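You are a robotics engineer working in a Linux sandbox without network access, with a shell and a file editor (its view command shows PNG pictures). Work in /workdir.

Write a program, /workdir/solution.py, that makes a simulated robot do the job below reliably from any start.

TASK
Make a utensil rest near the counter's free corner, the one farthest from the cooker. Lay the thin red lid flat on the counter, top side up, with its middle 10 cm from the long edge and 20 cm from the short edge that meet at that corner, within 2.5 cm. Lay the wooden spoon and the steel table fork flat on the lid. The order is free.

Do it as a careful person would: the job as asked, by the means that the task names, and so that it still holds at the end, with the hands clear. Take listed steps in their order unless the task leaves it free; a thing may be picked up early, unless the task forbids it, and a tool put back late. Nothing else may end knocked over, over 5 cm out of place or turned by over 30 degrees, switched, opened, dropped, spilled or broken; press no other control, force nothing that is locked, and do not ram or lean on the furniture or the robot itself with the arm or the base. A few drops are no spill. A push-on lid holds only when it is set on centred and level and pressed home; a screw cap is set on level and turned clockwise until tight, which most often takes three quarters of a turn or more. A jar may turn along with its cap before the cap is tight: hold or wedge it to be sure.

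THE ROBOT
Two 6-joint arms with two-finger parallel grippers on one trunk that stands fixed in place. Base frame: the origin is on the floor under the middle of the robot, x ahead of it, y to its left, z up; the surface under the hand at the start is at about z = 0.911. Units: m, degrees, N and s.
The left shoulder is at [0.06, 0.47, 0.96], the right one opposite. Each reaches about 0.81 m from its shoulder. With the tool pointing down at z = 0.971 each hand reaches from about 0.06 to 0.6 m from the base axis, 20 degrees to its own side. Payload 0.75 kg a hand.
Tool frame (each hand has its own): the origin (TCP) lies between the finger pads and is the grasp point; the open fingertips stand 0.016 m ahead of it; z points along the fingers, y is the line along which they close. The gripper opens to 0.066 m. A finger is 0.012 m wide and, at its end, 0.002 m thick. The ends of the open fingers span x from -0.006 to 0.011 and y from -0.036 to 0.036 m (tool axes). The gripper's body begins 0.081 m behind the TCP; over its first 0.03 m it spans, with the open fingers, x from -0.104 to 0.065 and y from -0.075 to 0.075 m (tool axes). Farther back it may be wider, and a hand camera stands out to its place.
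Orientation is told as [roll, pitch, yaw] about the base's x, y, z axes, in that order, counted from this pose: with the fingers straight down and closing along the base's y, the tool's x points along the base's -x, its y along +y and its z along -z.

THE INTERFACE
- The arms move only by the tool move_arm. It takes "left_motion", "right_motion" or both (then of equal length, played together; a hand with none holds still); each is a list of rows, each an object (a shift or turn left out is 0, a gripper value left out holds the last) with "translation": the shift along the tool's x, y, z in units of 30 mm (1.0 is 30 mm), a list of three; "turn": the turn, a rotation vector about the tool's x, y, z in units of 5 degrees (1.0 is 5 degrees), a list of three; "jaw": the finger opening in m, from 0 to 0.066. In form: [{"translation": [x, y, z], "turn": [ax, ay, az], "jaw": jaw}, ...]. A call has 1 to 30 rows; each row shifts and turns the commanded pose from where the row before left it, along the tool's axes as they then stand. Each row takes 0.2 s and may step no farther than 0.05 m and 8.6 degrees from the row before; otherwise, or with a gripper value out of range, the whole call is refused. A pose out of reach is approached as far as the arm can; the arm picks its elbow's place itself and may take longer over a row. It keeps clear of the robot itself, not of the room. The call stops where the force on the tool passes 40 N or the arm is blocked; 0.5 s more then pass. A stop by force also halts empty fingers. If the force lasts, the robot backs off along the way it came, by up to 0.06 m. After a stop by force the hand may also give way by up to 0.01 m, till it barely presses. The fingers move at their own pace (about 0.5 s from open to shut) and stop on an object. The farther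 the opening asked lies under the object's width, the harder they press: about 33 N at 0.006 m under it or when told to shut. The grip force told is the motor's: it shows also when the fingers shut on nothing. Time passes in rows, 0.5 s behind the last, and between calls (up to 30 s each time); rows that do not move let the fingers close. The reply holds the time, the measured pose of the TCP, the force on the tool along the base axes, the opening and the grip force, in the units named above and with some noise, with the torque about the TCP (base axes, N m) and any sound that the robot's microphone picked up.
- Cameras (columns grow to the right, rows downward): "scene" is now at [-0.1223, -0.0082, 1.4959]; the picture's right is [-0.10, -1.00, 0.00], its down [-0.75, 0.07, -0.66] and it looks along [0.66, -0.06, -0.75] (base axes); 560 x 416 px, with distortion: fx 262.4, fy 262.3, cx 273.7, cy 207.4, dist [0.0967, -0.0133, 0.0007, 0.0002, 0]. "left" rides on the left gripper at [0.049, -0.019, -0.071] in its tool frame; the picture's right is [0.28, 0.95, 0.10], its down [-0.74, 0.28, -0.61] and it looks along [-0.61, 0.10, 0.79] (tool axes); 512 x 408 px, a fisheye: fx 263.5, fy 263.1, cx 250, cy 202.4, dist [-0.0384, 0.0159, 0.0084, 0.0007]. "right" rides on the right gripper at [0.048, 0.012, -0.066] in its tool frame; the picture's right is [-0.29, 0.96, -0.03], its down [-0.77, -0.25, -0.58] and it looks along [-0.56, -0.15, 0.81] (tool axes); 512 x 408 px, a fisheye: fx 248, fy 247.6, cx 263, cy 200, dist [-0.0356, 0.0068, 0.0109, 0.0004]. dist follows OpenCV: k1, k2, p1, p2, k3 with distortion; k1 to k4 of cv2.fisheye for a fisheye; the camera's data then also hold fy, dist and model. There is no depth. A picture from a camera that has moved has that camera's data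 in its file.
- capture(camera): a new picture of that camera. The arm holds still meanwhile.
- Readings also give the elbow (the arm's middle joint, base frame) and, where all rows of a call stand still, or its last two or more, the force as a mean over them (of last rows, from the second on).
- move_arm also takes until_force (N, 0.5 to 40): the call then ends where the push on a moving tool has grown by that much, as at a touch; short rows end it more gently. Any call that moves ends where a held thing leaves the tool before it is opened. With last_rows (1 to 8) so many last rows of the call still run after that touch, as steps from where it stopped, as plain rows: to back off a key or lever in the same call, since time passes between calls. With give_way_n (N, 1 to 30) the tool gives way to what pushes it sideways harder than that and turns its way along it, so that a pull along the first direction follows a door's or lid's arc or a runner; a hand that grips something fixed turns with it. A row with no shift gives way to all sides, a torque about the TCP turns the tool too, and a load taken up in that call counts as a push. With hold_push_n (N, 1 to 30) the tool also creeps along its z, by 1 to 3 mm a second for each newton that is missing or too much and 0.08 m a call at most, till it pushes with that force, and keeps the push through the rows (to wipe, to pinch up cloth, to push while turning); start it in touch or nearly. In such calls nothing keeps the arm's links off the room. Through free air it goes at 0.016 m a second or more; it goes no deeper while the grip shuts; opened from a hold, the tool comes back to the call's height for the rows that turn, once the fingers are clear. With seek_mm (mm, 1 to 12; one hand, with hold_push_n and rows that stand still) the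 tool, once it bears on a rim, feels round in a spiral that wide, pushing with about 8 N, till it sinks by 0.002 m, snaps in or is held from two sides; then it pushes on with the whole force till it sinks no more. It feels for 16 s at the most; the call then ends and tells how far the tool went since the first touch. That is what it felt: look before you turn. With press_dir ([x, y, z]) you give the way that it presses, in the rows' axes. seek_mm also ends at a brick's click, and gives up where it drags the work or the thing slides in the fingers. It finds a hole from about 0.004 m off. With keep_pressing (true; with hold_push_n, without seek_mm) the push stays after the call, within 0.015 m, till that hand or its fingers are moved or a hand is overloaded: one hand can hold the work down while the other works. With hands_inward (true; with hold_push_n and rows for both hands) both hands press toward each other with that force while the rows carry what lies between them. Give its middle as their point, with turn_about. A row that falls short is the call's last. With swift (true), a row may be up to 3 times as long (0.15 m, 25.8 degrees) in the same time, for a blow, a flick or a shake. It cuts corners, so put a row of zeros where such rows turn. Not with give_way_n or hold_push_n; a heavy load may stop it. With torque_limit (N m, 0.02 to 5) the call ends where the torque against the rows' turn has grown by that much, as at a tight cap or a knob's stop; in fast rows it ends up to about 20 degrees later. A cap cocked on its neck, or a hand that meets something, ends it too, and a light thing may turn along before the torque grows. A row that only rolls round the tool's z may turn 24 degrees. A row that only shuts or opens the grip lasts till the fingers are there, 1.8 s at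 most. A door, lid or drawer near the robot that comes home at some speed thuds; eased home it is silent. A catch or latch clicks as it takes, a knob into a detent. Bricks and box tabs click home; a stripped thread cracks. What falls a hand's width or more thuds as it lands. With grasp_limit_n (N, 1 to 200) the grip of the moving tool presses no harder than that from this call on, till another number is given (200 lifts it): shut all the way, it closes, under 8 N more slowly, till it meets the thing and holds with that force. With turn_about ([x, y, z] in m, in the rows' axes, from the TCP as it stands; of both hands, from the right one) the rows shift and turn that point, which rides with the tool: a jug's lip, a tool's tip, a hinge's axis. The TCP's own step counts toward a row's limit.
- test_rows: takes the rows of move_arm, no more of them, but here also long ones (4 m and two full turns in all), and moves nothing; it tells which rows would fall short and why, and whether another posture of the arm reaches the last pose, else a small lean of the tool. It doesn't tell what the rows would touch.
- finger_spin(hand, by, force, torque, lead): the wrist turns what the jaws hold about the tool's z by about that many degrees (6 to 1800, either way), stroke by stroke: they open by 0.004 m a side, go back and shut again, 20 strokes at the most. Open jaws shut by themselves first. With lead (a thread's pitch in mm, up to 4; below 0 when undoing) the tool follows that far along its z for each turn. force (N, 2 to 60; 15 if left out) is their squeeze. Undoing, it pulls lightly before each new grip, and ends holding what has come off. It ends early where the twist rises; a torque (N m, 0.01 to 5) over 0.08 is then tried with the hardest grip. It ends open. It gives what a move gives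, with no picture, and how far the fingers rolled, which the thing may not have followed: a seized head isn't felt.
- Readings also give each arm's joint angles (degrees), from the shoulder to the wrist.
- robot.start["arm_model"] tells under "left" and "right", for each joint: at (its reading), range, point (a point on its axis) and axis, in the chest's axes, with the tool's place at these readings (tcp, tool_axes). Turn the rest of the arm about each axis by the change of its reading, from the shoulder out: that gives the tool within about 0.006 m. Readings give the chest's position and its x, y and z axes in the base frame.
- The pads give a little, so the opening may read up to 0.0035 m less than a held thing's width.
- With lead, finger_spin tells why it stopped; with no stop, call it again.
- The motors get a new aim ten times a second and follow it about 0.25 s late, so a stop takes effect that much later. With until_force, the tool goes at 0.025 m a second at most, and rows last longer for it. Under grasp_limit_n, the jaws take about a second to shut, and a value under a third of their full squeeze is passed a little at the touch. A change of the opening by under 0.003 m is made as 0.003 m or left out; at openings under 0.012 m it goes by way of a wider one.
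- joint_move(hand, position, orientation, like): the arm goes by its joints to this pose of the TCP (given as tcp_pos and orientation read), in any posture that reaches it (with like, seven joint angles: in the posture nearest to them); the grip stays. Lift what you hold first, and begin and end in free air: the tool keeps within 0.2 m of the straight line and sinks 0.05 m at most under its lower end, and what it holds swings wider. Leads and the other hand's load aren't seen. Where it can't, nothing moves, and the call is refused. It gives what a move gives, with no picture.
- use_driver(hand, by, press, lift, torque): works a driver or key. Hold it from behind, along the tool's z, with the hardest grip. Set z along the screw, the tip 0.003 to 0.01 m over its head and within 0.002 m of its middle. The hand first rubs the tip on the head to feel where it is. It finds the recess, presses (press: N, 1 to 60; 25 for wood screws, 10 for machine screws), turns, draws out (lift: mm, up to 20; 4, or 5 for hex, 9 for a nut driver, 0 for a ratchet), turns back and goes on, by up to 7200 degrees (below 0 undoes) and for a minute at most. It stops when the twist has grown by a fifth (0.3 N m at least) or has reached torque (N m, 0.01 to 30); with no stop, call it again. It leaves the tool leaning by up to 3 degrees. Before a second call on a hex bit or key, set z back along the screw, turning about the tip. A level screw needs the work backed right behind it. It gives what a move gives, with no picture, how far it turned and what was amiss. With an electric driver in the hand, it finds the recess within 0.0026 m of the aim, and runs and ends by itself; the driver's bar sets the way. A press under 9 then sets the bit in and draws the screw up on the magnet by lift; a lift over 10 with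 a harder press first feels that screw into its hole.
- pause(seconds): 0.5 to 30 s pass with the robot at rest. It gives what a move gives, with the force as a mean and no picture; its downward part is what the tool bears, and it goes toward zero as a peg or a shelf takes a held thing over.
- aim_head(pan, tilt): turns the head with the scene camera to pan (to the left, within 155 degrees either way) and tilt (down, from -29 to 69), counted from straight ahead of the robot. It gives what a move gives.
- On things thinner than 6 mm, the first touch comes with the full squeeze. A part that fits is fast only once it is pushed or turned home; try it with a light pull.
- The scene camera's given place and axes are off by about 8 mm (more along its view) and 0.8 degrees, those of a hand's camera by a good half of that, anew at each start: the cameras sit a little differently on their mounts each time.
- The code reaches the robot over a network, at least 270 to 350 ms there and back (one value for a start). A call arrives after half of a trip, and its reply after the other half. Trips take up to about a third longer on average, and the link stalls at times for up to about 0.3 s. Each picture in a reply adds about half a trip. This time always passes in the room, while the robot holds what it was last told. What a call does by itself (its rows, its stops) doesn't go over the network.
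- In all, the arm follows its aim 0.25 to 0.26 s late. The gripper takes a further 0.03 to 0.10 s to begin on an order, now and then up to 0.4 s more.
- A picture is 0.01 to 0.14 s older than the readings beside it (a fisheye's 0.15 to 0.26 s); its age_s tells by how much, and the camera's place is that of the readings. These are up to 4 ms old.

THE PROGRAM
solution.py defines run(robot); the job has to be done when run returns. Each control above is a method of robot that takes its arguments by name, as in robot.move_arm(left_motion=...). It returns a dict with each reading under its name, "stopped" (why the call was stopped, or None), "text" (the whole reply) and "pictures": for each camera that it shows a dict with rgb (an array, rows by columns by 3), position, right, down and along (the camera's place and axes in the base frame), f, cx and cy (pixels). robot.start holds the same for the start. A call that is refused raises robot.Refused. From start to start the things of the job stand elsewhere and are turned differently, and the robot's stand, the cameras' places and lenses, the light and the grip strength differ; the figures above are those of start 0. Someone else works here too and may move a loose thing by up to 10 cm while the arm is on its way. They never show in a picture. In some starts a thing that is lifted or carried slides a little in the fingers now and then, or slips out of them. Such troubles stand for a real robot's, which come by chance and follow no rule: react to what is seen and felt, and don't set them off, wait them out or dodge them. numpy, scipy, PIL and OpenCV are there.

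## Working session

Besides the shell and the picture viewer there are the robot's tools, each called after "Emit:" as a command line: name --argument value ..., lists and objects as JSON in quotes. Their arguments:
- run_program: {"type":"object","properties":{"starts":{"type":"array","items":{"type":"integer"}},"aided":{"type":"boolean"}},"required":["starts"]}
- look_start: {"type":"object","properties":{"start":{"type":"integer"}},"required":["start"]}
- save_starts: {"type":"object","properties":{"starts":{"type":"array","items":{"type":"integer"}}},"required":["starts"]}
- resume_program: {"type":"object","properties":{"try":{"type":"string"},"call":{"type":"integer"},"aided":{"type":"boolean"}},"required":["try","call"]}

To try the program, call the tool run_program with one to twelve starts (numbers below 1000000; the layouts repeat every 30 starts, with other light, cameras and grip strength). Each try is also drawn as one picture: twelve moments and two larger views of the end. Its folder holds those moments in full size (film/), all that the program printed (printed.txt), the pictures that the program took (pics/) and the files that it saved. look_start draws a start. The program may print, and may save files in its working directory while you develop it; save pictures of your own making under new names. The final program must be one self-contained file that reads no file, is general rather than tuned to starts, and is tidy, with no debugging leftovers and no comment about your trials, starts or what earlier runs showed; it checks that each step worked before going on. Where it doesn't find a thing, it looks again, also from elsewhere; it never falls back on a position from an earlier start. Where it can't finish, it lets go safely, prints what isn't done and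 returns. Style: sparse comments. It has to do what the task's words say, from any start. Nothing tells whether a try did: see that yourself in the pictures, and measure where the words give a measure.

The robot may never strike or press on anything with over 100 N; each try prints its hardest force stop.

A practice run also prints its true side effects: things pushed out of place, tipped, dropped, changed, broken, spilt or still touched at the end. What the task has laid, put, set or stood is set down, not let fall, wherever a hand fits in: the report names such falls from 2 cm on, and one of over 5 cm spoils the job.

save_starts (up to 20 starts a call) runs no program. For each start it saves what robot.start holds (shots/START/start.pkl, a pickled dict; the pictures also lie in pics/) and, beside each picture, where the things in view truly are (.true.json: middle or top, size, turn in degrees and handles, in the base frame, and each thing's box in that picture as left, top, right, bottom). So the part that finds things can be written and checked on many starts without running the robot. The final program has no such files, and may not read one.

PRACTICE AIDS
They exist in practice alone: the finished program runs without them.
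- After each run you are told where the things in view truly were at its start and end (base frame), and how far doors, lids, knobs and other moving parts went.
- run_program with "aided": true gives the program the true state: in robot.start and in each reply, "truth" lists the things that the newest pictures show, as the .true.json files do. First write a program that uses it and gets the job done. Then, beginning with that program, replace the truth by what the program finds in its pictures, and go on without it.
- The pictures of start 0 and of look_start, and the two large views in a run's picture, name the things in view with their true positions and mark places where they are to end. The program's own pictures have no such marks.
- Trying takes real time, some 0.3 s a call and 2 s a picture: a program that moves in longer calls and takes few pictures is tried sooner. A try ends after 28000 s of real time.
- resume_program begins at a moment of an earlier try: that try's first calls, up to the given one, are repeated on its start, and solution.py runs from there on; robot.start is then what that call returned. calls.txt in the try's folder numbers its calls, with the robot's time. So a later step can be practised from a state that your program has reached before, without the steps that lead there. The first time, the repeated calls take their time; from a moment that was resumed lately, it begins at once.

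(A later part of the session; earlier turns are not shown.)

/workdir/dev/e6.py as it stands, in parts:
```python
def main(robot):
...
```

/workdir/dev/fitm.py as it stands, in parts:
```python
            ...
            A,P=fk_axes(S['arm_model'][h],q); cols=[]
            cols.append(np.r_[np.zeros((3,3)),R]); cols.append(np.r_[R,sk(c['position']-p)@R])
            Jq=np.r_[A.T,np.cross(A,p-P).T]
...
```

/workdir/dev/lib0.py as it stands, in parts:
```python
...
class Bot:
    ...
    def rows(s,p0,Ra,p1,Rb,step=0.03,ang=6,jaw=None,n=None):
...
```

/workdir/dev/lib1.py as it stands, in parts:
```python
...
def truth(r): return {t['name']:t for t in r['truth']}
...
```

```bash
cd /workdir/src; cat > a_core.py <<'E'
"""Lay the red lid near the counter's free corner, then the wooden spoon and the fork on it."""
import itertools

import cv2
import numpy as np
from scipy import ndimage as ndi
from scipy.spatial.transform import Rotation

UP = np.array([0.0, 0.0, 1.0])
DOWNWARD = np.diag([-1.0, 1.0, -1.0])
TIP = 0.016
WIDE = 0.066
COUNTER_GUESS = 0.911


class Trouble(Exception):
    """A step did not go as planned."""


# ---------------------------------------------------------------- geometry

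def turn(vector):
    return Rotation.from_rotvec(vector).as_matrix()


def rotation_vector(R):
    return Rotation.from_matrix(R).as_rotvec()


def rot_z(a):
    c, s = np.cos(a), np.sin(a)
    return np.array([[c, -s, 0.0], [s, c, 0.0], [0.0, 0.0, 1.0]])


def rot_y(a):
    c, s = np.cos(a), np.sin(a)
    return np.array([[c, 0.0, s], [0.0, 1.0, 0.0], [-s, 0.0, c]])


def rot_x(a):
    c, s = np.cos(a), np.sin(a)
    return np.array([[1.0, 0.0, 0.0], [0.0, c, -s], [0.0, s, c]])


def wrap(a, period=2 * np.pi):
    return (a + period / 2) % period - period / 2


def direction(a):
    return np.array([np.cos(a), np.sin(a)])


def camera_axes(picture):
    u, _, vt = np.linalg.svd(np.array([picture['right'], picture['down'], picture['along']], float).T)
    return u @ vt


# ---------------------------------------------------------------- arms

class Arm:
    """One arm. Poses are true ones: the joint readings plus their calibrated offsets."""

    def __init__(self, robot, side):
        self.robot, self.side = robot, side
        self.sign = 1 if side == 'left' else -1
        self.reply = robot.start
        model = robot.start['arm_model'][side]
        points = np.array(model['point'])
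        self.shoulder = points[1] + robot.start['chest position']
        self.upper = np.linalg.norm(points[3] - points[1])
        self.fore = np.linalg.norm(points[5] - points[3])
        self.hand = np.linalg.norm(np.array(model['tcp']) - points[5])
        self.offsets = np.zeros(6)
        self.mount_error = np.zeros(6)
        p, R = self.read_pose()
        picture = robot.start['pictures'][side]
        self.mount = R.T @ (np.array(picture['position']) - p), R.T @ camera_axes(picture)
        self.aim = self.read_joints()
        self.parked = False

    def forward(self, q):
        heading, a1, a2 = rot_z(q[0]), q[1], q[1] + q[2]
        reach = self.upper * np.sin(a1) + self.fore * np.sin(a2)
        rise = self.upper * np.cos(a1) + self.fore * np.cos(a2)
        R = heading @ rot_y(a2) @ rot_z(q[3]) @ rot_y(q[4]) @ rot_z(q[5])
        return self.shoulder + heading @ [reach, 0.0, rise] + self.hand * R[:, 2], R

    def inverse(self, p, R):
        d = p - self.hand * R[:, 2] - self.shoulder
        span = min(np.linalg.norm(d), self.upper + self.fore - 1e-6)
        line = np.arctan2(np.hypot(d[0], d[1]), d[2])
        a1 = line - np.arccos((self.upper ** 2 + span ** 2 - self.fore ** 2) / (2 * self.upper * span))
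        a2 = line + np.arccos((self.fore ** 2 + span ** 2 - self.upper ** 2) / (2 * self.fore * span))
        heading = np.arctan2(d[1], d[0])
        M = (rot_z(heading) @ rot_y(a2)).T @ R
        return np.array([heading, a1, a2 - a1, np.arctan2(M[1, 2], M[0, 2]),
                         np.arccos(np.clip(M[2, 2], -1, 1)), np.arctan2(M[2, 1], -M[2, 0])])

    def slack(self, p, R):
        """Degrees by which the pose keeps clear of the nearest joint limit."""
        true = self.inverse(p, R)
        q = np.degrees(true - self.offsets)
        return min(80 - q[1], min(q[2], np.degrees(true[2])) - 17, 130 - q[2], 100 - abs(q[3]),
                   124 - q[4], q[4] - 15, 172 - abs(q[5]))

    def read_pose(self):
        angles = self.reply[self.side + '_orientation']
        R = Rotation.from_euler('xyz', angles, degrees=True).as_matrix() @ DOWNWARD
        return np.array(self.reply[self.side + '_tcp_pos']), R

    def read_joints(self):
        return self.inverse(*self.read_pose())

    def pose(self):
        return self.forward(self.read_joints() + self.offsets)

    def aimed_pose(self):
        return self.forward(self.aim + self.offsets)

    def gap(self):
        return self.reply[self.side + '_finger_gap']

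    def to_polar(self, p, R):
        """Heading, radius and height about the shoulder, then the tool's lean (two) and spin."""
        d = p - self.shoulder
        heading = np.arctan2(d[1], d[0])
        local = rot_z(-heading) @ R
        axis = np.cross(-UP, local[:, 2])
        size = np.linalg.norm(axis)
        lean = axis / max(size, 1e-9) * np.arctan2(size, -local[2, 2])
        rest = turn(-lean) @ local @ DOWNWARD
        return np.array([heading, np.hypot(d[0], d[1]), p[2], lean[0], lean[1], np.arctan2(rest[1, 0], rest[0, 0])])

    def from_polar(self, c):
        p = np.append(self.shoulder[:2] + c[1] * direction(c[0]), c[2])
        return p, rot_z(c[0]) @ turn([c[3], c[4], 0.0]) @ rot_z(c[5]) @ DOWNWARD

    def send(self, rows, **options):
        for first in range(0, len(rows), 30):
            self.reply = self.robot.move_arm(**{self.side + '_motion': rows[first:first + 30]}, **options)
            if self.reply['stopped'] or 'out of reach' in self.reply['text']:
                self.aim = self.read_joints()
                raise Trouble(f"the {self.side} arm stopped: {self.reply['stopped'] or 'out of reach'}")

    def follow(self, joints, jaw=None, rest=0):
        """Command a list of joint vectors, one or more rows each."""
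        rows, (p, R) = [], self.forward(self.aim)
        for q in joints:
            p1, R1 = self.forward(q)
            spin = rotation_vector(R.T @ R1)
            parts = int(max(np.linalg.norm(p1 - p) / 0.048, np.degrees(np.linalg.norm(spin)) / 8.3)) + 1
            for k in range(parts):
                shift = (R @ turn(spin * k / parts)).T @ (p1 - p) / parts
                rows.append({'translation': (shift / 0.03).tolist(), 'turn': (np.degrees(spin) / parts / 5).tolist()})
            p, R = p1, R1
        if jaw is not None:
            rows[0]['jaw'] = jaw
        self.aim, self.parked = joints[-1], False
        self.send(rows + [{}] * rest)

    def path(self, start, end, step=0.04):
        """Poses from start to end, round the shoulder, eased in and out."""
        a, b = self.to_polar(*start), self.to_polar(*end)
        d = b - a
        length = np.linalg.norm([d[0] * max(a[1], b[1]), d[1], d[2]])
        angle = np.degrees(np.linalg.norm([d[0] + d[5], d[3], d[4]]))
        count = int(max(length / step, angle / 8)) + 3
        speed = np.minimum(np.minimum(np.arange(count), np.arange(count)[::-1]) + 1, 3)
        return [self.from_polar(a + d * t) for t in np.cumsum(speed) / speed.sum()]

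    def move(self, p, R, step=0.04, jaw=None, rest=0):
        poses = self.path(self.aimed_pose(), (p, R), step)
        self.follow([self.inverse(*pose) - self.offsets for pose in poses], jaw, rest)

    def settle(self, p, R, within=0.003, tries=3):
        """Make up for the joints' lag until the tool is at the pose."""
        wanted = self.inverse(p, R) - self.offsets
        for _ in range(tries):
            if np.linalg.norm(self.pose()[0] - p) < within:
                break
            aim = wanted + np.clip(self.aim - self.read_joints(), -0.06, 0.06)
            aim[2] = max(aim[2], np.radians(16))
            self.follow([(self.aim + aim) / 2, aim])

    def grip(self, jaw, rows=4):
        self.send([{'jaw': jaw}] + [{}] * (rows - 1))

    def press(self, rows, force=4):
        """Play rows while the tool creeps down till it bears lightly on what is under it."""
        p, R = self.forward(self.aim)
        self.send(rows, hold_push_n=force, press_dir=(R.T @ -UP).tolist())
        p[2] = self.read_pose()[0][2] - 0.008
        self.aim = self.inverse(p, R)

    def park(self):
        if self.parked:
            return
        c = self.to_polar(*self.aimed_pose())
        if c[2] < 1.1:
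            self.move(*self.from_polar([c[0], min(c[1], 0.42), 1.1, 0, 0, c[5]]))
        self.move(*self.from_polar([c[0], 0.25, 1.14, 0, 0, c[5] / 2]), jaw=WIDE)
        self.move(*self.from_polar([1.2 * self.sign, 0.25, 1.14, 0, 0, 0]))
        self.parked = True
E
cat > b_view.py <<'E'


# ---------------------------------------------------------------- pictures

class Grid:
    """A level raster; rows run along the base's x, columns along its y."""

    def __init__(self, low, high, cell):
        self.cell = cell
        self.low = np.round(np.asarray(low[:2]) / cell) * cell
        self.shape = tuple(np.round((np.asarray(high[:2]) - self.low) / cell).astype(int))

    @classmethod
    def around(cls, centre, half, cell):
        return cls(np.asarray(centre[:2]) - half, np.asarray(centre[:2]) + half, cell)

    def xy(self, index):
        return self.low + np.asarray(index) * self.cell

    def index(self, xy):
        return (np.asarray(xy)[..., :2] - self.low) / self.cell

    def points(self, z):
        xy = self.xy(np.moveaxis(np.indices(self.shape), 0, -1))
        return np.dstack([xy, np.full(self.shape, z)])


class View:
    """A picture with its lens and its camera's pose."""

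    def __init__(self, picture, arm=None):
        self.lens, self.arm = picture, arm
        self.rgb = picture['rgb'].astype(np.float32)
        self.given = np.array(picture['position'], float), camera_axes(picture)
        if arm:
            R = self.given[1] @ arm.mount[1].T
            self.joints = arm.inverse(self.given[0] - R @ arm.mount[0], R)

    def pose(self):
        arm = self.arm
        if not arm:
            return self.given
        p, R = arm.forward(self.joints + arm.offsets)
        return p + R @ (arm.mount[0] + arm.mount_error[:3]), R @ turn(arm.mount_error[3:]) @ arm.mount[1]

    def project(self, points):
        position, R = self.pose()
        x, y, z = np.moveaxis(((points - position) @ R).astype(np.float32), -1, 0)
        k = self.lens['dist']
        r = np.hypot(x, y) + 1e-9
        angle = np.arctan2(r, z)
        if self.lens['model'] == 'fisheye':
            t = angle ** 2
            scale = angle * (1 + t * (k[0] + t * (k[1] + t * (k[2] + t * k[3])))) / r
            u, v = x * scale, y * scale
        else:
            x, y = x / np.maximum(z, 1e-3), y / np.maximum(z, 1e-3)
            t = np.minimum(x * x + y * y, 4)
            scale = 1 + t * (k[0] + t * (k[1] + t * k[4]))
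            u = x * scale + 2 * k[2] * x * y + k[3] * (t + 2 * x * x)
            v = y * scale + 2 * k[3] * x * y + k[2] * (t + 2 * y * y)
        u = np.where(angle < 1.15, u * self.lens['f'] + self.lens['cx'], -99)
        return u.astype(np.float32), (v * self.lens['fy'] + self.lens['cy']).astype(np.float32)

    def flatten(self, image, grid, z):
        """The image as it lies on the level plane at height z."""
        return cv2.remap(image, *self.project(grid.points(z)), cv2.INTER_LINEAR)


def blur(image, sigma):
    return cv2.GaussianBlur(image, (0, 0), sigma)


def masked_blur(image, mask, sigma):
    mask = mask.astype(np.float32)
    if image.ndim == 3:
        return blur(image * mask[..., None], sigma) / (blur(mask, sigma)[..., None] + 1e-6)
    return blur(image * mask, sigma) / (blur(mask, sigma) + 1e-6)


# ---------------------------------------------------------------- calibration

class Calibration:
    """Finds the joint offsets, the hand cameras' seats and the counter's height.

    They are the values with which the laminate's pattern lines up between hand pictures
    and with which fingertips that touch the counter lie in its plane.
    """
    CELL, PATCH = 0.0015, 16
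    SPREAD = np.r_[np.radians([1.0, 1.5, 2.0, 3.0, 2.5, 2.0]), [0.005] * 3, np.radians([0.4] * 3)]

    def __init__(self, arms):
        self.arms = arms
        self.counter = COUNTER_GUESS
        self.views, self.pairs, self.touches = [], [], []

    def texture(self, view, grid):
        flat = view.flatten(view.rgb, grid, self.counter)
        grey = flat.mean(2)
        tint = flat / (grey[..., None] + 1)
        near = np.linalg.norm(grid.points(0)[..., :2] - view.pose()[0][:2], axis=2) < 0.36
        bright = near & (grey > 0.45 * np.percentile(grey, 95)) & (grey > 40)
        if bright.sum() < 500:
            return np.zeros(grid.shape, np.float32), np.zeros(grid.shape, bool)
        bare = near & (np.abs(tint - np.median(tint[bright], axis=0)).max(2) < 0.06)
        bare = ndi.binary_erosion(bare & (grey > 0.6 * np.median(grey[bright])), iterations=4)
        log = np.log(grey + 1)
        detail = masked_blur(log, bare, 1.2) - masked_blur(log, bare, 5)
        return np.clip(detail * bare, -0.025, 0.025), bare

    def match(self, first, second, grid, textures, search):
        """Rays of the two views, in their cameras' axes, that show the same spots."""
        (a, seen_a), (b, seen_b) = textures
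        r, size = self.PATCH, 2 * self.PATCH + 1
        shared = cv2.blur((seen_a & seen_b).astype(np.float32), (size, size)) > 0.9
        found = []
        for i, j in itertools.product(*(range(r + search, n - r - search, 16) for n in grid.shape)):
            patch = a[i - r:i + r + 1, j - r:j + r + 1]
            if not shared[i, j] or (np.abs(patch) > 0.024).mean() > 0.03 or patch.std() < 5e-4:
                continue
            area = b[i - r - search:i + r + search + 1, j - r - search:j + r + search + 1]
            score = cv2.matchTemplate(area, patch, cv2.TM_CCOEFF_NORMED)
            k, m = np.unravel_index(score.argmax(), score.shape)
            if score[k, m] > 0.5 and 0 < min(k, m) and max(k, m) < 2 * search:
                found.append([(i, j), (i + k - search + peak_offset(score[k - 1:k + 2, m]),
                                       j + m - search + peak_offset(score[k, m - 1:m + 2]))])
        if len(found) < 6:
            return None
        spots = grid.xy(np.array(found))
        rays = []
        for n, view in enumerate((first, second)):
            position, R = view.pose()
            rays.append((np.c_[spots[:, n], np.full(len(spots), self.counter)] - position) @ R)
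        return first, second, rays

    def values(self):
        return np.concatenate([np.r_[arm.offsets, arm.mount_error] for arm in self.arms] + [[self.counter]])

    def assign(self, x):
        for n, arm in enumerate(self.arms):
            arm.offsets, arm.mount_error = x[12 * n:12 * n + 6], x[12 * n + 6:12 * n + 12]
        self.counter = x[-1]

    def misfits(self, x):
        """Gaps in mm between matched spots, and between touching fingertips and the counter."""
        self.assign(x)
        poses = {view: view.pose() for view in self.views}
        gaps = [np.zeros((0, 2))]
        for first, second, rays in self.pairs:
            spots, heights = [], []
            for view, ray in zip((first, second), rays):
                position, R = poses[view]
                d = ray @ R.T
                heights.append(position[2] - self.counter)
                spots.append(position[:2] - d[:, :2] * heights[-1] / d[:, 2:])
            gaps.append((spots[0] - spots[1]) * 0.22 / np.mean(heights))
        for arm, joints, gap in self.touches:
            gaps.append([[lowest_tip(*arm.forward(joints + arm.offsets), gap) - self.counter, 0.0]])
        return 1000 * np.concatenate(gaps)

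    def solve(self, tolerances):
        x = self.values()
        centre = np.append(np.zeros(len(x) - 1), COUNTER_GUESS)
        spread = np.append(np.tile(self.SPREAD, len(self.arms)), 0.008)
        share = np.concatenate([np.full(len(rays[0]), min(0.3, 12 / len(rays[0]))) for _, _, rays in self.pairs]
                               + [np.ones(len(self.touches))])
        for tolerance in tolerances:
            gaps = self.misfits(x)
            slopes = np.stack([(self.misfits(x + 1e-5 * e) - gaps).ravel() / 1e-5 for e in np.eye(len(x))], 1)
            weight = np.repeat(share / (1 + (gaps ** 2).sum(1) / tolerance ** 2), 2)
            x = x - np.linalg.solve(slopes.T @ (slopes * weight[:, None]) + np.diag(spread ** -2),
                                    slopes.T @ (weight * gaps.ravel()) + (x - centre) / spread ** 2)
        self.assign(x)

    def add_view(self, view):
        def apart(other):
            return np.linalg.norm(other.pose()[0] - view.pose()[0])

        own = sorted((v for v in self.views if v.arm is view.arm), key=apart)
        others = sorted((v for v in self.views if v.arm is not view.arm), key=apart)
        partners = [v for v in own[:3] + others[:2] if apart(v) < 0.45]
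        self.views.append(view)
        grid = Grid.around(view.pose()[0], 0.38, self.CELL)
        earlier = self.pairs
        rounds = [(34, (20, 12, 7, 4, 2)), (12, (4, 2, 1.5))] if len(own) < 3 else []
        for search, tolerances in (rounds + [(7, (3, 1.5))] if partners else []):
            mine = self.texture(view, grid)
            pairs = [self.match(view, v, grid, (mine, self.texture(v, grid)), search) for v in partners]
            self.pairs = earlier + [pair for pair in pairs if pair]
            self.solve(tolerances)

    def add_touch(self, arm):
        self.touches.append((arm, arm.read_joints(), arm.gap()))
        self.solve((6, 4))


def peak_offset(three):
    return (three[0] - three[2]) / (2 * (three[0] - 2 * three[1] + three[2]) - 1e-9)


def lowest_tip(p, R, gap):
    return p[2] + TIP * R[2, 2] - abs(R[2, 1]) * (gap / 2 + 0.002) + min(-0.006 * R[2, 0], 0.006 * R[2, 0])
E
cat > z_debug.py <<'E'


import pickle, time
LOG=[]
class Spy:
    def __init__(s,r): s.r=r; s.start=r.start; s.Refused=r.Refused; s.truth={}; LOG.append(('start',{},r.start)); s.see(r.start); s.t=0
    def see(s,r):
        for t in r.get('truth') or []: s.truth[t['name']]=t
    def __getattr__(s,n):
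        def f(**k):
            r=getattr(s.r,n)(**k); LOG.append((n,k,r)); s.see(r); s.t=r.get('clock',s.t); return r
        return f
def show(a,tag,target=None):
    p,R=a.pose(); pa,Ra=target or a.aimed_pose(); r=a.reply; h=a.side
    print(f"[{len(LOG)-1}] {tag} t={r['clock']:.0f} {h}",np.round(p,4),'err',np.round((p-pa)*1000,1),np.round(np.degrees(rotation_vector(R@pa.T)),1),'F',r[h+'_force'],'gap',r[h+'_finger_gap'])
def showcal(c):
    x=c.values(); g=np.linalg.norm(c.misfits(x),axis=1)
    for n,a in enumerate(c.arms):
        if any(v.arm is a for v in c.views): print('  cal',a.side,np.round(np.degrees(a.offsets),1),np.round(a.mount_error[:3]*1000,1),np.round(np.degrees(a.mount_error[3:]),1),end='')
    print(' z',round(c.counter,4),'pairs',len(c.pairs),'n',len(g),'med',np.round(np.median(g),2) if len(g) else '','in',np.round((g<2).mean(),2) if len(g) else '')
def run(robot):
    try: main(Spy(robot))
    finally: pickle.dump(LOG,open('log.pkl','wb'))
E
cd ../dev; cat > t_cal.py <<'E'
import sys,pickle,time
exec(open('../src/a_core.py').read()+open('../src/b_view.py').read()+open('../src/z_debug.py').read())
for run_ in ['009_start8','009_start0','009_start11']:
    L=pickle.load(open(f'../runs/{run_}/log.pkl','rb'))
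    class R_: start=L[0][2]
    arms=[Arm(R_,s) for s in('left','right')]; cal=Calibration(arms)
    print(run_,[t['top'][2] for n,k,r in L if n=='capture' for t in r['truth'] if 'counter' in t['name']][0])
    for n,k,r in L:
        if n=='capture' and k['camera']!='scene':
            t=time.time(); cal.add_view(View(r['pictures'][k['camera']],arms[k['camera']=='right'])); print(round(time.time()-t,1),end=''); showcal(cal)
E
python3 t_cal.py
```

```text
009_start8 0.905
0.0  cal left [0. 0. 0. 0. 0. 0.] [0. 0. 0.] [0. 0. 0.] z 0.911 pairs 0 n 0 med  in 
0.3  cal left [-0.   0.3  0.4  4.3  0.2 -0. ] [1.3 1.  0.3] [ 0.1  0.1 -0. ] z 0.9117 pairs 1 n 46 med 0.25 in 0.96
0.5  cal left [-0.   0.1  0.3  3.9  0.6 -0.1] [1.7 0.9 0.1] [ 0.2  0.1 -0. ] z 0.9105 pairs 3 n 154 med 0.33 in 0.99
0.2  cal left [-0.   0.4  0.4  4.1  0.4  0.1] [1.  1.2 0.5] [ 0.2  0.1 -0. ] z 0.9104 pairs 6 n 264 med 0.38 in 0.99
0.2  cal left [-0.   0.3  0.5  4.1  0.5  0.1] [1.4 1.  0.1] [ 0.2  0.1 -0. ] z 0.9102 pairs 9 n 377 med 0.36 in 0.99
0.2  cal left [-0.  -0.2  0.3  4.   1.1 -0.8] [ 3.1  0.5 -0.2] [ 0.2  0.1 -0. ] z 0.9085 pairs 12 n 467 med 0.38 in 1.0
0.2  cal left [-0.   0.1  0.3  4.   0.8 -0.7] [ 3.2  0.4 -0.7] [ 0.2  0.1 -0. ] z 0.9061 pairs 15 n 539 med 0.38 in 1.0
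0.2  cal left [-0.   0.4  0.2  4.1  0.5 -0.6] [ 3.2  0.5 -1.1] [ 0.2  0.1 -0. ] z 0.9044 pairs 18 n 665 med 0.39 in 0.99
0.2  cal left [-0.   0.4  0.2  4.1  0.6 -0.7] [3.3 0.4 0.2] [ 0.2  0.1 -0. ] z 0.9031 pairs 19 n 681 med 0.4 in 0.99
0.2  cal left [-0.   0.3  0.2  4.1  0.6 -0.8] [3.4 0.4 0.6] [ 0.2  0.1 -0. ] z 0.9028 pairs 21 n 700 med 0.4 in 0.99
0.2  cal left [-0.   0.1  0.   4.1  1.  -0.8] [3.3 0.4 1.2] [ 0.2  0.1 -0. ] z 0.905 pairs 23 n 748 med 0.4 in 0.99
0.3  cal left [-0.   1.  -0.8  4.4  0.9 -0.5] [ 3.1  0.8 -1.4] [ 0.2  0.2 -0. ] z 0.9043 pairs 25 n 806 med 0.48 in 0.97
0.3  cal left [ 0.   0.9 -1.9  4.4  2.6 -0.6] [ 3.1  1.  -0.9] [ 0.3  0.1 -0. ] z 0.9117 pairs 28 n 907 med 0.63 in 0.97
0.7  cal left [ 0.4  0.9 -2.   4.4  2.6 -0.6] [ 3.1  1.  -0.8] [ 0.3  0.1 -0. ]  cal right [ 2.   0.2 -1.9 -2.4 -3.5  1.5] [-2.9  7.3 -0.1] [ 0.1 -0.   0. ] z 0.9114 pairs 30 n 979 med 0.62 in 0.98
0.9  cal left [-0.4  1.  -1.8  4.4  2.3 -0.6] [ 3.1  1.  -0.7] [ 0.3  0.1 -0. ]  cal right [ 2.9  0.9 -2.6 -3.2 -3.2  2.9] [ 7.5  5.9 -1.8] [-0.1 -0.   0.1] z 0.9093 pairs 33 n 1139 med 0.6 in 0.98
1.1  cal left [-0.5  1.  -1.8  4.4  2.2 -0.6] [ 3.1  1.  -0.7] [ 0.3  0.1 -0. ]  cal right [ 3.1  0.7 -2.3 -3.4 -3.3  3.3] [ 7.5  5.4 -2.2] [-0.2  0.   0.1] z 0.909 pairs 37 n 1265 med 0.57 in 0.98
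0.5  cal left [-0.7  1.  -1.8  4.4  2.3 -0.6] [ 3.1  1.  -0.7] [ 0.3  0.2 -0. ]  cal right [ 3.2  0.3 -1.7 -3.5 -3.4  3.6] [ 7.3  5.5 -2.4] [-0.2  0.1  0.1] z 0.9092 pairs 42 n 1484 med 0.56 in 0.98
0.4  cal left [-0.8  0.9 -1.8  4.4  2.3 -0.6] [ 3.   0.9 -0.7] [ 0.3  0.2 -0. ]  cal right [ 3.3  0.3 -1.7 -3.6 -3.2  3.8] [ 7.6  5.6 -3.1] [-0.2  0.   0.1] z 0.9102 pairs 47 n 1690 med 0.58 in 0.98
0.4  cal left [ 0.2  1.4 -0.9  4.4  0.9 -0.7] [3.3 0.8 0.3] [ 0.3  0.2 -0. ]  cal right [ 2.   2.2 -1.6 -3.3 -5.2  1.6] [  8.3   5.6 -11.4] [-0.2  0.   0. ] z 0.899 pairs 52 n 1858 med 0.59 in 0.97
0.4  cal left [ 0.2  1.4 -0.7  4.4  0.6 -0.7] [3.3 0.9 0.4] [ 0.3  0.2 -0. ]  cal right [ 2.   2.2 -1.3 -3.2 -5.4  1.6] [  8.6   5.6 -11.3] [-0.2 -0.   0. ] z 0.8968 pairs 57 n 2038 med 0.59 in 0.97
0.4  cal left [ 0.3  1.4 -0.7  4.4  0.6 -0.7] [3.3 0.9 0.4] [ 0.3  0.2 -0. ]  cal right [ 1.9  2.4 -1.6 -3.2 -5.3  1.5] [  8.6   5.6 -11.2] [-0.2 -0.   0. ] z 0.8969 pairs 59 n 2056 med 0.59 in 0.97
0.4  cal left [ 0.6  1.3 -1.   4.4  0.9 -0.6] [3.2 0.9 0.4] [ 0.3  0.2 -0. ]  cal right [ 2.   3.7 -4.6 -3.3 -3.6  1.1] [  8.6   5.5 -10.2] [-0.2 -0.   0. ] z 0.9001 pairs 63 n 2100 med 0.62 in 0.95
0.4  cal left [ 0.5  1.4 -0.9  4.4  0.8 -0.7] [3.2 0.9 0.3] [ 0.3  0.2 -0. ]  cal right [ 1.9  3.2 -3.2 -3.3 -4.6  1.2] [  8.4   5.5 -11.7] [-0.2  0.   0. ] z 0.8985 pairs 65 n 2161 med 0.64 in 0.92
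009_start0 0.911
0.0  cal left [0. 0. 0. 0. 0. 0.] [0. 0. 0.] [0. 0. 0.] z 0.911 pairs 0 n 0 med  in 
0.3  cal left [ 0.  -0.  -0.5  0.  -1.8  0. ] [4.8 3.3 0.9] [-0.3 -0.2 -0. ] z 0.9133 pairs 1 n 64 med 0.34 in 0.98
0.5  cal left [ 0.  -0.3 -0.8 -0.3 -1.1  0. ] [6.  2.6 0.5] [-0.3 -0.2 -0. ] z 0.9121 pairs 3 n 164 med 0.39 in 0.99
0.2  cal left [-0.  -0.3 -0.9 -0.2 -0.8  0.3] [6.4 2.4 0.2] [-0.3 -0.2 -0. ] z 0.9119 pairs 6 n 287 med 0.38 in 0.98
0.2  cal left [-0.  -0.3 -0.9 -0.3 -0.8  0.3] [6.3 2.5 0.2] [-0.3 -0.2 -0. ] z 0.9122 pairs 9 n 434 med 0.32 in 0.99
0.2  cal left [-0.   0.3 -1.1 -0.1 -1.2 -1.2] [4.5 2.8 0.5] [-0.3 -0.2 -0.1] z 0.915 pairs 11 n 459 med 0.36 in 0.99
0.2  cal left [-0.  -0.  -0.8 -0.1 -1.2 -1.4] [4.5 2.8 1. ] [-0.3 -0.2 -0.1] z 0.9155 pairs 13 n 480 med 0.38 in 0.99
0.2  cal left [-0.  -0.4 -0.5 -0.1 -1.1 -1.6] [4.6 2.9 1.9] [-0.3 -0.2 -0.1] z 0.9159 pairs 16 n 573 med 0.35 in 0.99
0.2  cal left [-0.  -0.2 -0.4 -0.1 -1.3 -1.4] [4.5 2.9 0.8] [-0.3 -0.2 -0.1] z 0.9157 pairs 19 n 717 med 0.36 in 0.99
0.2  cal left [-0.  -0.4 -0.4 -0.1 -1.1 -1.5] [4.5 3.  1.1] [-0.3 -0.2 -0.1] z 0.9167 pairs 22 n 771 med 0.36 in 0.99
0.3  cal left [-0.  -0.4 -0.3 -0.1 -1.2 -1.5] [4.5 3.1 1.2] [-0.3 -0.2 -0.1] z 0.9166 pairs 25 n 935 med 0.34 in 0.99
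0.2  cal left [ 0.  -0.5  0.5 -0.1 -2.  -1.8] [4.8 2.9 3.9] [-0.3 -0.2 -0.1] z 0.9093 pairs 27 n 963 med 0.37 in 0.99
0.2  cal left [ 0.  -0.8  0.7 -0.1 -2.1 -1.9] [4.8 2.9 4.7] [-0.3 -0.2 -0.1] z 0.9089 pairs 29 n 1026 med 0.43 in 0.96
0.7  cal left [-0.9 -0.8  0.7 -0.1 -2.1 -1.9] [4.8 2.9 4.6] [-0.3 -0.2 -0.1]  cal right [-1.5 -0.1  0.5  1.6  1.1 -1.5] [ 1.1 -5.7 -0.2] [-0.1  0.  -0. ] z 0.9098 pairs 31 n 1098 med 0.43 in 0.96
0.9  cal left [-0.7 -0.8  0.7 -0.1 -2.  -1.9] [4.8 2.9 4.5] [-0.3 -0.2 -0.1]  cal right [-1.7 -0.2  0.8  1.7  1.6 -1.8] [-3.  -6.1 -0.3] [-0.  -0.4 -0. ] z 0.9097 pairs 34 n 1180 med 0.43 in 0.96
1.0  cal left [-0.7 -0.8  0.7 -0.1 -2.  -1.9] [4.8 2.9 4.5] [-0.3 -0.2 -0.1]  cal right [-1.7 -0.3  0.8  1.7  1.7 -1.8] [-2.6 -6.1 -0. ] [-0.  -0.5 -0. ] z 0.9096 pairs 38 n 1229 med 0.43 in 0.96
0.4  cal left [-0.8 -0.8  0.7 -0.1 -2.  -1.9] [4.8 2.9 4.4] [-0.3 -0.2 -0.1]  cal right [-1.8 -0.1  0.5  1.9  2.  -1.9] [-2.  -5.9  0.2] [ 0.  -0.5 -0. ] z 0.9097 pairs 43 n 1354 med 0.43 in 0.96
0.4  cal left [-0.7 -0.8  0.7 -0.1 -2.  -1.9] [4.8 2.9 4.4] [-0.3 -0.2 -0.1]  cal right [-1.8  0.1  0.1  1.9  2.2 -2. ] [-2.1 -6.1  0.4] [-0.  -0.5 -0.1] z 0.9096 pairs 47 n 1459 med 0.43 in 0.97
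0.4  cal left [-1.1 -1.1  0.1 -0.2 -1.  -1.8] [4.5 3.1 3.3] [-0.3 -0.3 -0.1]  cal right [-1.1 -0.6 -0.4  2.   3.2 -0.8] [-2.6 -6.1  2. ] [-0.  -0.5 -0. ] z 0.918 pairs 51 n 1605 med 0.45 in 0.96
0.4  cal left [-1.1 -1.1  0.1 -0.2 -1.1 -1.8] [4.6 3.1 3.3] [-0.3 -0.3 -0.1]  cal right [-1.2 -0.7 -0.   2.   2.9 -0.8] [-2.5 -6.2  1.8] [-0.  -0.5 -0. ] z 0.9173 pairs 55 n 1759 med 0.46 in 0.97
0.4  cal left [-1.  -1.1  0.1 -0.2 -1.1 -1.8] [4.6 3.  3.3] [-0.3 -0.3 -0.1]  cal right [-1.2 -0.5 -0.3  2.   3.  -0.9] [-2.5 -6.2  1.4] [-0.  -0.6 -0. ] z 0.9174 pairs 58 n 1861 med 0.46 in 0.97
0.4  cal left [-0.9 -1.2  0.1 -0.2 -0.9 -1.8] [4.6 3.1 3.3] [-0.3 -0.3 -0.1]  cal right [-1.2 -0.  -1.4  2.   3.6 -1.1] [-2.5 -6.3  1.9] [-0.1 -0.6 -0. ] z 0.9187 pairs 61 n 1947 med 0.47 in 0.97
0.5  cal left [-0.9 -1.2  0.1 -0.2 -0.9 -1.8] [4.6 3.1 3.4] [-0.2 -0.3 -0.1]  cal right [-1.2 -0.  -1.4  2.   3.6 -1.1] [-2.5 -6.2  1.6] [-0.  -0.6 -0. ] z 0.9189 pairs 66 n 2113 med 0.47 in 0.97
009_start11 0.909
0.0  cal left [0. 0. 0. 0. 0. 0.] [0. 0. 0.] [0. 0. 0.] z 0.911 pairs 0 n 0 med  in 
0.3  cal left [ 0.  -0.3 -1.  -4.4 -3.  -0.1] [ 2.5 -5.3  1. ] [-0.   0.4  0. ] z 0.9136 pairs 1 n 66 med 0.36 in 1.0
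0.5  cal left [-0.  -0.4 -1.1 -4.7 -3.1  0.1] [ 2.9 -5.6  0.6] [-0.   0.4  0. ] z 0.9138 pairs 3 n 171 med 0.35 in 1.0
0.2  cal left [-0.  -0.4 -1.3 -4.7 -2.8  0.5] [ 3.2 -5.8  0.2] [-0.   0.4  0. ] z 0.9136 pairs 6 n 331 med 0.36 in 0.99
0.2  cal left [-0.  -0.5 -1.3 -4.7 -2.6  0.4] [ 3.8 -6.  -0.5] [-0.   0.4  0. ] z 0.9131 pairs 9 n 457 med 0.35 in 1.0
0.2  cal left [-0.  -0.5 -1.3 -4.7 -2.5  0.4] [ 3.8 -6.  -0.5] [-0.   0.4  0. ] z 0.9131 pairs 9 n 457 med 0.35 in 1.0
0.2  cal left [-0.  -0.6 -1.5 -4.6 -2.5 -1. ] [ 4.1 -6.1 -0.4] [-0.   0.4 -0. ] z 0.9134 pairs 10 n 512 med 0.38 in 0.99
0.2  cal left [-0.   0.2 -2.4 -4.4 -2.5 -3. ] [ 4.7 -6.5 -4. ] [-0.   0.4 -0.1] z 0.9125 pairs 13 n 667 med 0.38 in 1.0
0.2  cal left [ 0.  -0.2 -1.  -4.3 -3.5 -2.8] [ 4.2 -6.3 -8.6] [-0.1  0.4 -0.1] z 0.9157 pairs 16 n 838 med 0.39 in 0.99
0.2  cal left [ 0.  -0.3 -1.  -4.3 -3.5 -2.9] [ 4.1 -6.2 -8.1] [-0.   0.4 -0.1] z 0.9156 pairs 19 n 905 med 0.39 in 0.99
0.2  cal left [ 0.  -0.4 -1.  -4.3 -3.4 -3. ] [ 4.  -6.  -7.9] [ 0.   0.5 -0.1] z 0.9164 pairs 22 n 1036 med 0.4 in 0.99
0.2  cal left [-0.1 -0.5  0.4 -4.4 -4.6 -3.2] [ 4.4 -6.2 -0.5] [-0.   0.4 -0.1] z 0.9019 pairs 24 n 1074 med 0.48 in 0.95
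0.2  cal left [-0.  -0.3 -0.7 -4.5 -3.5 -2.9] [ 4.  -6.1  1.8] [-0.   0.4 -0.1] z 0.9055 pairs 27 n 1187 med 0.52 in 0.91
0.7  cal left [ 0.7 -0.3 -1.6 -4.5 -2.6 -2.8] [ 3.6 -6.   3.1] [-0.   0.4 -0.1]  cal right [-0.7  0.5  0.3 -1.6 -0.6  2.9] [-0.1  0.2  0.9] [ 0.  -0.   0.1] z 0.9098 pairs 29 n 1282 med 0.51 in 0.93
0.9  cal left [ 0.9 -0.3 -1.7 -4.5 -2.5 -2.8] [ 3.6 -6.1  3.1] [-0.   0.4 -0.1]  cal right [-0.7  0.4  0.4 -2.1 -0.6  2.6] [-2.4  1.3  1.2] [-0.4 -0.1  0.1] z 0.91 pairs 32 n 1426 med 0.5 in 0.94
1.0  cal left [ 0.8 -0.3 -1.7 -4.5 -2.5 -2.8] [ 3.6 -6.   3.1] [-0.   0.4 -0.1]  cal right [-0.6  0.4  0.3 -2.1 -0.5  2.7] [-2.2  1.1  1.3] [-0.5 -0.1  0.1] z 0.9102 pairs 36 n 1546 med 0.5 in 0.94
0.4  cal left [ 0.9 -0.3 -1.6 -4.5 -2.6 -2.8] [ 3.6 -6.   3.2] [-0.   0.4 -0.1]  cal right [-0.7  0.8  0.  -2.2 -0.5  2.6] [-2.2  0.9 -0.1] [-0.5 -0.1  0.1] z 0.9098 pairs 41 n 1734 med 0.51 in 0.95
0.3  cal left [ 0.9 -0.3 -1.6 -4.5 -2.6 -2.8] [ 3.6 -6.   3.3] [-0.   0.4 -0.1]  cal right [-0.6  0.7  0.1 -2.3 -0.5  2.6] [-2.2  1.  -0.4] [-0.5 -0.1  0.1] z 0.9098 pairs 45 n 1861 med 0.51 in 0.95
0.3  cal left [ 1.1 -0.3 -1.5 -4.5 -2.7 -2.8] [ 3.7 -6.1  3.4] [-0.   0.4 -0.1]  cal right [-0.8  0.9  0.9 -2.2 -1.5  2.3] [-2.   1.  -6.2] [-0.5 -0.1  0.1] z 0.909 pairs 49 n 1943 med 0.51 in 0.95
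0.4  cal left [ 0.7 -0.6 -0.9 -4.6 -3.1 -2.9] [ 3.8 -6.1  1.6] [-0.   0.4 -0.1]  cal right [-0.6  0.4  1.2 -2.2 -1.   2.7] [-1.8  1.1 -3.4] [-0.5 -0.1  0.1] z 0.9095 pairs 53 n 2076 med 0.56 in 0.92
0.3  cal left [ 0.7 -0.7 -0.6 -4.6 -3.3 -2.9] [ 3.8 -6.1  0.7] [-0.   0.4 -0.1]  cal right [-0.5  0.4  0.9 -2.2 -0.7  2.7] [-1.8  1.1 -2.7] [-0.5 -0.1  0.1] z 0.9101 pairs 54 n 2091 med 0.57 in 0.93
0.3  cal left [ 0.6 -0.8 -0.7 -4.6 -3.2 -3. ] [ 3.9 -6.1  0.4] [-0.   0.4 -0.1]  cal right [-0.3  0.5 -0.1 -2.2  0.3  2.9] [-1.6  1.2 -0.4] [-0.5 -0.1  0.1] z 0.9114 pairs 56 n 2119 med 0.58 in 0.92
0.4  cal left [ 0.5 -1.  -0.3 -4.7 -3.4 -3.1] [ 4.  -6.2 -1.4] [-0.   0.4 -0.1]  cal right [-0.1  0.4 -0.4 -2.3  0.9  3.1] [-1.5  1.2  1.1] [-0.5 -0.1  0.1] z 0.9125 pairs 61 n 2275 med 0.61 in 0.93
```

```bash
cd /workdir/dev; cat > e7.py <<'E'

def tool(yaw,pitch=0,roll=0): return rot_z(yaw)@rot_y(pitch)@rot_x(roll)@DOWNWARD
def main(robot):
    arms=[Arm(robot,s) for s in('left','right')]; cal=Calibration(arms); A=arms[0]
    for a in arms: a.park(); show(a,'park')
    robot.aim_head(pan=15,tilt=48); robot.capture(camera='scene')
    def look(p,R,add=True):
        print('slack',round(A.slack(p,R),1),end=' ')
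        A.move(p,R,rest=1); v=View(robot.capture(camera='left')['pictures']['left'],A); show(A,'look')
        if add: cal.add_view(v); showcal(cal)
    def at(t,R,z): 
        p=np.r_[t[:2],0]-TIP*R[:,2]; p[2]+=z-lowest_tip(p,R,0.03); return p
    T=robot.truth
    for hd,r,t,sp in((-20,0.45,0,0),(-20,0.45,0,80),(-15,0.55,20,-70)):
        look(*A.from_polar([np.radians(hd),r,1.04,0,-np.radians(t),np.radians(sp)]))
    for n in T: print(T[n])
    lid=T['lid']; lc=np.array(lid['centre']); ly=np.radians(lid['yaw'])
    for name,s,side in(('wooden spoon',0.02,0.018),('fork',-0.015,-0.02)):
        o=T[name]; c=np.array(o['centre']); y=np.radians(o['yaw']); best=None
        for flip in(0,np.pi):
          for pit in range(-40,41,5):
            R=tool(y+flip,np.radians(pit)); p=at(c[:2]+s*direction(y),R,cal.counter)
            if A.slack(p+[0,0,0.05],R)<3: continue
            for f2 in(0,np.pi):
                R2=tool(ly+f2+flip,np.radians(pit)); p2=at(lc[:2]+side*direction(ly+np.pi/2)+(s-(0.015 if 'spoon' in name else 0))*direction(ly+f2),R2,cal.counter+0.027)
                if A.slack(p2+[0,0,0.04],R2)<3: continue
                cost=abs(pit)+3*abs(A.to_polar(p,R)[5])+3*abs(A.to_polar(p2,R2)[5])
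                if best is None or cost<best[0]: best=(cost,p,R,p2,R2,pit,flip,f2)
        cost,p,R,p2,R2,pit,flip,f2=best; print(name,pit,flip,f2)
        # close-ups
        for sp in(0,75,-75):
            cp=A.to_polar(p,R); r=min(cp[1]-0.05,0.5); look(*A.from_polar([cp[0],r,0.99,0,-np.radians(10),np.radians(sp)]))
        A.move(p+[0,0,0.06],R); look(p+[0,0,0.045],R)
        A.move(p+[0,0,0.003],R,step=0.015,jaw=0.04); show(A,'low'); A.press([{}]*10); show(A,'touch')
        print('touch resid mm',round(1000*(lowest_tip(*A.pose(),A.gap())-cal.counter),1)); cal.add_touch(A); showcal(cal)
        robot.capture(camera='left')
        A.grip(0.0); show(A,'shut'); held=A.pose(); robot.capture(camera='left')
        A.move(held[0]+[0,0,0.065],R,step=0.02); show(A,'lift'); robot.capture(camera='left'); print(robot.truth[name])
        p2[2]=held[0][2]+0.027
        A.move(p2+[0,0,0.035],R2,step=0.03); show(A,'over'); A.settle(p2+[0,0,0.03],R2); show(A,'settled',(p2+[0,0,0.03],R2))
        robot.capture(camera='left'); print(robot.truth[name])
        A.move(p2+[0,0,0.002],R2,step=0.01); show(A,'down'); A.settle(p2+[0,0,0.002],R2,within=0.002); show(A,'settled',(p2,R2))
        robot.capture(camera='left'); print(robot.truth[name])
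        A.grip(A.gap()+0.012); show(A,'open'); A.move(p2+[0,0,0.08],R2,step=0.02); A.grip(WIDE); robot.capture(camera='left'); print(robot.truth[name],robot.truth['lid'])
    for sp in(0,75,-75):
        cp=A.to_polar(np.r_[lc[:2],1],R2); look(*A.from_polar([cp[0],cp[1]-0.04,1.03,0,0,np.radians(sp)]))
    A.park(); robot.capture(camera='scene')
E
cat > ../build.sh <<'E'
#!/bin/bash
# usage: build.sh file...  (appended after the sources given)
cd /workdir; cat "$@" > solution.py; python3 -m py_compile solution.py && wc -l solution.py
E
chmod +x ../build.sh; ../build.sh src/a_core.py src/b_view.py src/z_debug.py dev/e7.py
```

```text
475 solution.py
```

Emit:
run_program --starts '[24,14]' --aided true

```text
start 24: the program crashed; ended at 4 s after 2 calls; force stops 0; side effects: none; picture: runs/010_start24/film.png
truly, at the start (base frame, m): lid middle [0.41, 0.187, 0.936], turned -100.0 degrees; laminate counter top [0.684, 0.049, 0.917], turned -95.0 degrees; wooden spoon middle [0.453, 0.341, 0.925], turned 161.0 degrees; fork middle [0.69, 0.542, 0.928], turned -23.0 degrees; sponge middle [0.576, -0.624, 0.934]; pepper mill head middle [0.573, -0.172, 1.06], turned to 0.0 degrees (shut 0.0, open 360.0); pepper mill middle [0.573, -0.172, 0.977], turned -123.0 degrees
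truly, at the end (base frame, m): lid middle [0.41, 0.187, 0.936], turned -100.0 degrees; laminate counter top [0.684, 0.049, 0.917], turned -95.0 degrees; wooden spoon middle [0.453, 0.341, 0.925], turned 161.0 degrees; fork middle [0.69, 0.542, 0.928], turned -23.0 degrees; sponge middle [0.576, -0.624, 0.934]; pepper mill head middle [0.573, -0.172, 1.06], turned to 0.0 degrees (shut 0.0, open 360.0); pepper mill middle [0.573, -0.172, 0.977], turned -123.0 degrees
truly, parts that move: pepper mill head turns from 0 (shut) to 360 (open) degrees: 0 at the start, 0 to 0 on the way, 0 at the end
Traceback (most recent call last):
  File "solution.py", line 427, in run
    try: main(Spy(robot))
         ~~~~^^^^^^^^^^^^
  File "solution.py", line 433, in main
    for a in arms: a.park(); show(a,'park')
                             ~~~~^^^^^^^^^^
  File "solution.py", line 420, in show
    print(f"[{len(LOG)-1}] {tag} t={r['clock']:.0f} {h}",np.round(p,4),'err',np.round((p-pa)*1000,1),np.round(np.degrees(rotation_vector(R@pa.T)),1),'F',r[h+'_force'],'gap',r[h+'_finger_gap'])
                                                                                                                         ~~~~~~~~~~~~~~~^^^^^^^^
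  File "solution.py", line 27, in rotation_vector
    return Rotation.from_matrix(R).as_rotvec()
           ~~~~~~~~~~~~~~~~~~~~^^^
  File "scipy/spatial/transform/_rotation.pyx", line 1128, in scipy.spatial.transform._rotation.Rotation.from_matrix
ValueError: Expected `matrix` to have shape (3, 3) or (N, 3, 3), got (3,)

start 14: the program crashed; ended at 5 s after 2 calls; force stops 0; side effects: none; picture: runs/010_start14/film.png
truly, at the start (base frame, m): lid middle [0.378, 0.073, 0.93], turned -91.0 degrees; laminate counter top [0.647, -0.14, 0.911], turned -95.0 degrees; wooden spoon middle [0.513, 0.134, 0.919], turned 93.0 degrees; fork middle [0.655, 0.347, 0.922], turned -3.0 degrees; pepper mill head middle [0.498, -0.258, 1.054], turned to 0.0 degrees (shut 0.0, open 360.0); pepper mill middle [0.498, -0.258, 0.971], turned -84.0 degrees; salt shaker middle [0.588, -0.354, 0.955], turned -127.0 degrees; peeled avocado half middle [0.673, -0.568, 0.931]
truly, at the end (base frame, m): lid middle [0.378, 0.073, 0.93], turned -91.0 degrees; laminate counter top [0.647, -0.14, 0.911], turned -95.0 degrees; wooden spoon middle [0.513, 0.134, 0.919], turned 93.0 degrees; fork middle [0.655, 0.347, 0.922], turned -3.0 degrees; pepper mill head middle [0.498, -0.258, 1.054], turned to 0.0 degrees (shut 0.0, open 360.0); pepper mill middle [0.498, -0.258, 0.971], turned -84.0 degrees; salt shaker middle [0.588, -0.354, 0.955], turned -127.0 degrees; peeled avocado half middle [0.673, -0.568, 0.931]
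truly, parts that move: pepper mill head turns from 0 (shut) to 360 (open) degrees: 0 at the start, 0 to 0 on the way, 0 at the end
Traceback (most recent call last):
  File "solution.py", line 427, in run
    try: main(Spy(robot))
         ~~~~^^^^^^^^^^^^
  File "solution.py", line 433, in main
    for a in arms: a.park(); show(a,'park')
                             ~~~~^^^^^^^^^^
  File "solution.py", line 420, in show
    print(f"[{len(LOG)-1}] {tag} t={r['clock']:.0f} {h}",np.round(p,4),'err',np.round((p-pa)*1000,1),np.round(np.degrees(rotation_vector(R@pa.T)),1),'F',r[h+'_force'],'gap',r[h+'_finger_gap'])
                                                                                                                         ~~~~~~~~~~~~~~~^^^^^^^^
  File "solution.py", line 27, in rotation_vector
    return Rotation.from_matrix(R).as_rotvec()
           ~~~~~~~~~~~~~~~~~~~~^^^
  File "scipy/spatial/transform/_rotation.pyx", line 1128, in scipy.spatial.transform._rotation.Rotation.from_matrix
ValueError: Expected `matrix` to have shape (3, 3) or (N, 3, 3), got (3,)
```

```bash
cd /workdir; sed -i 's/R@pa.T/R@Ra.T/' src/z_debug.py; ./build.sh src/a_core.py src/b_view.py src/z_debug.py dev/e7.py
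```

```text
475 solution.py
```

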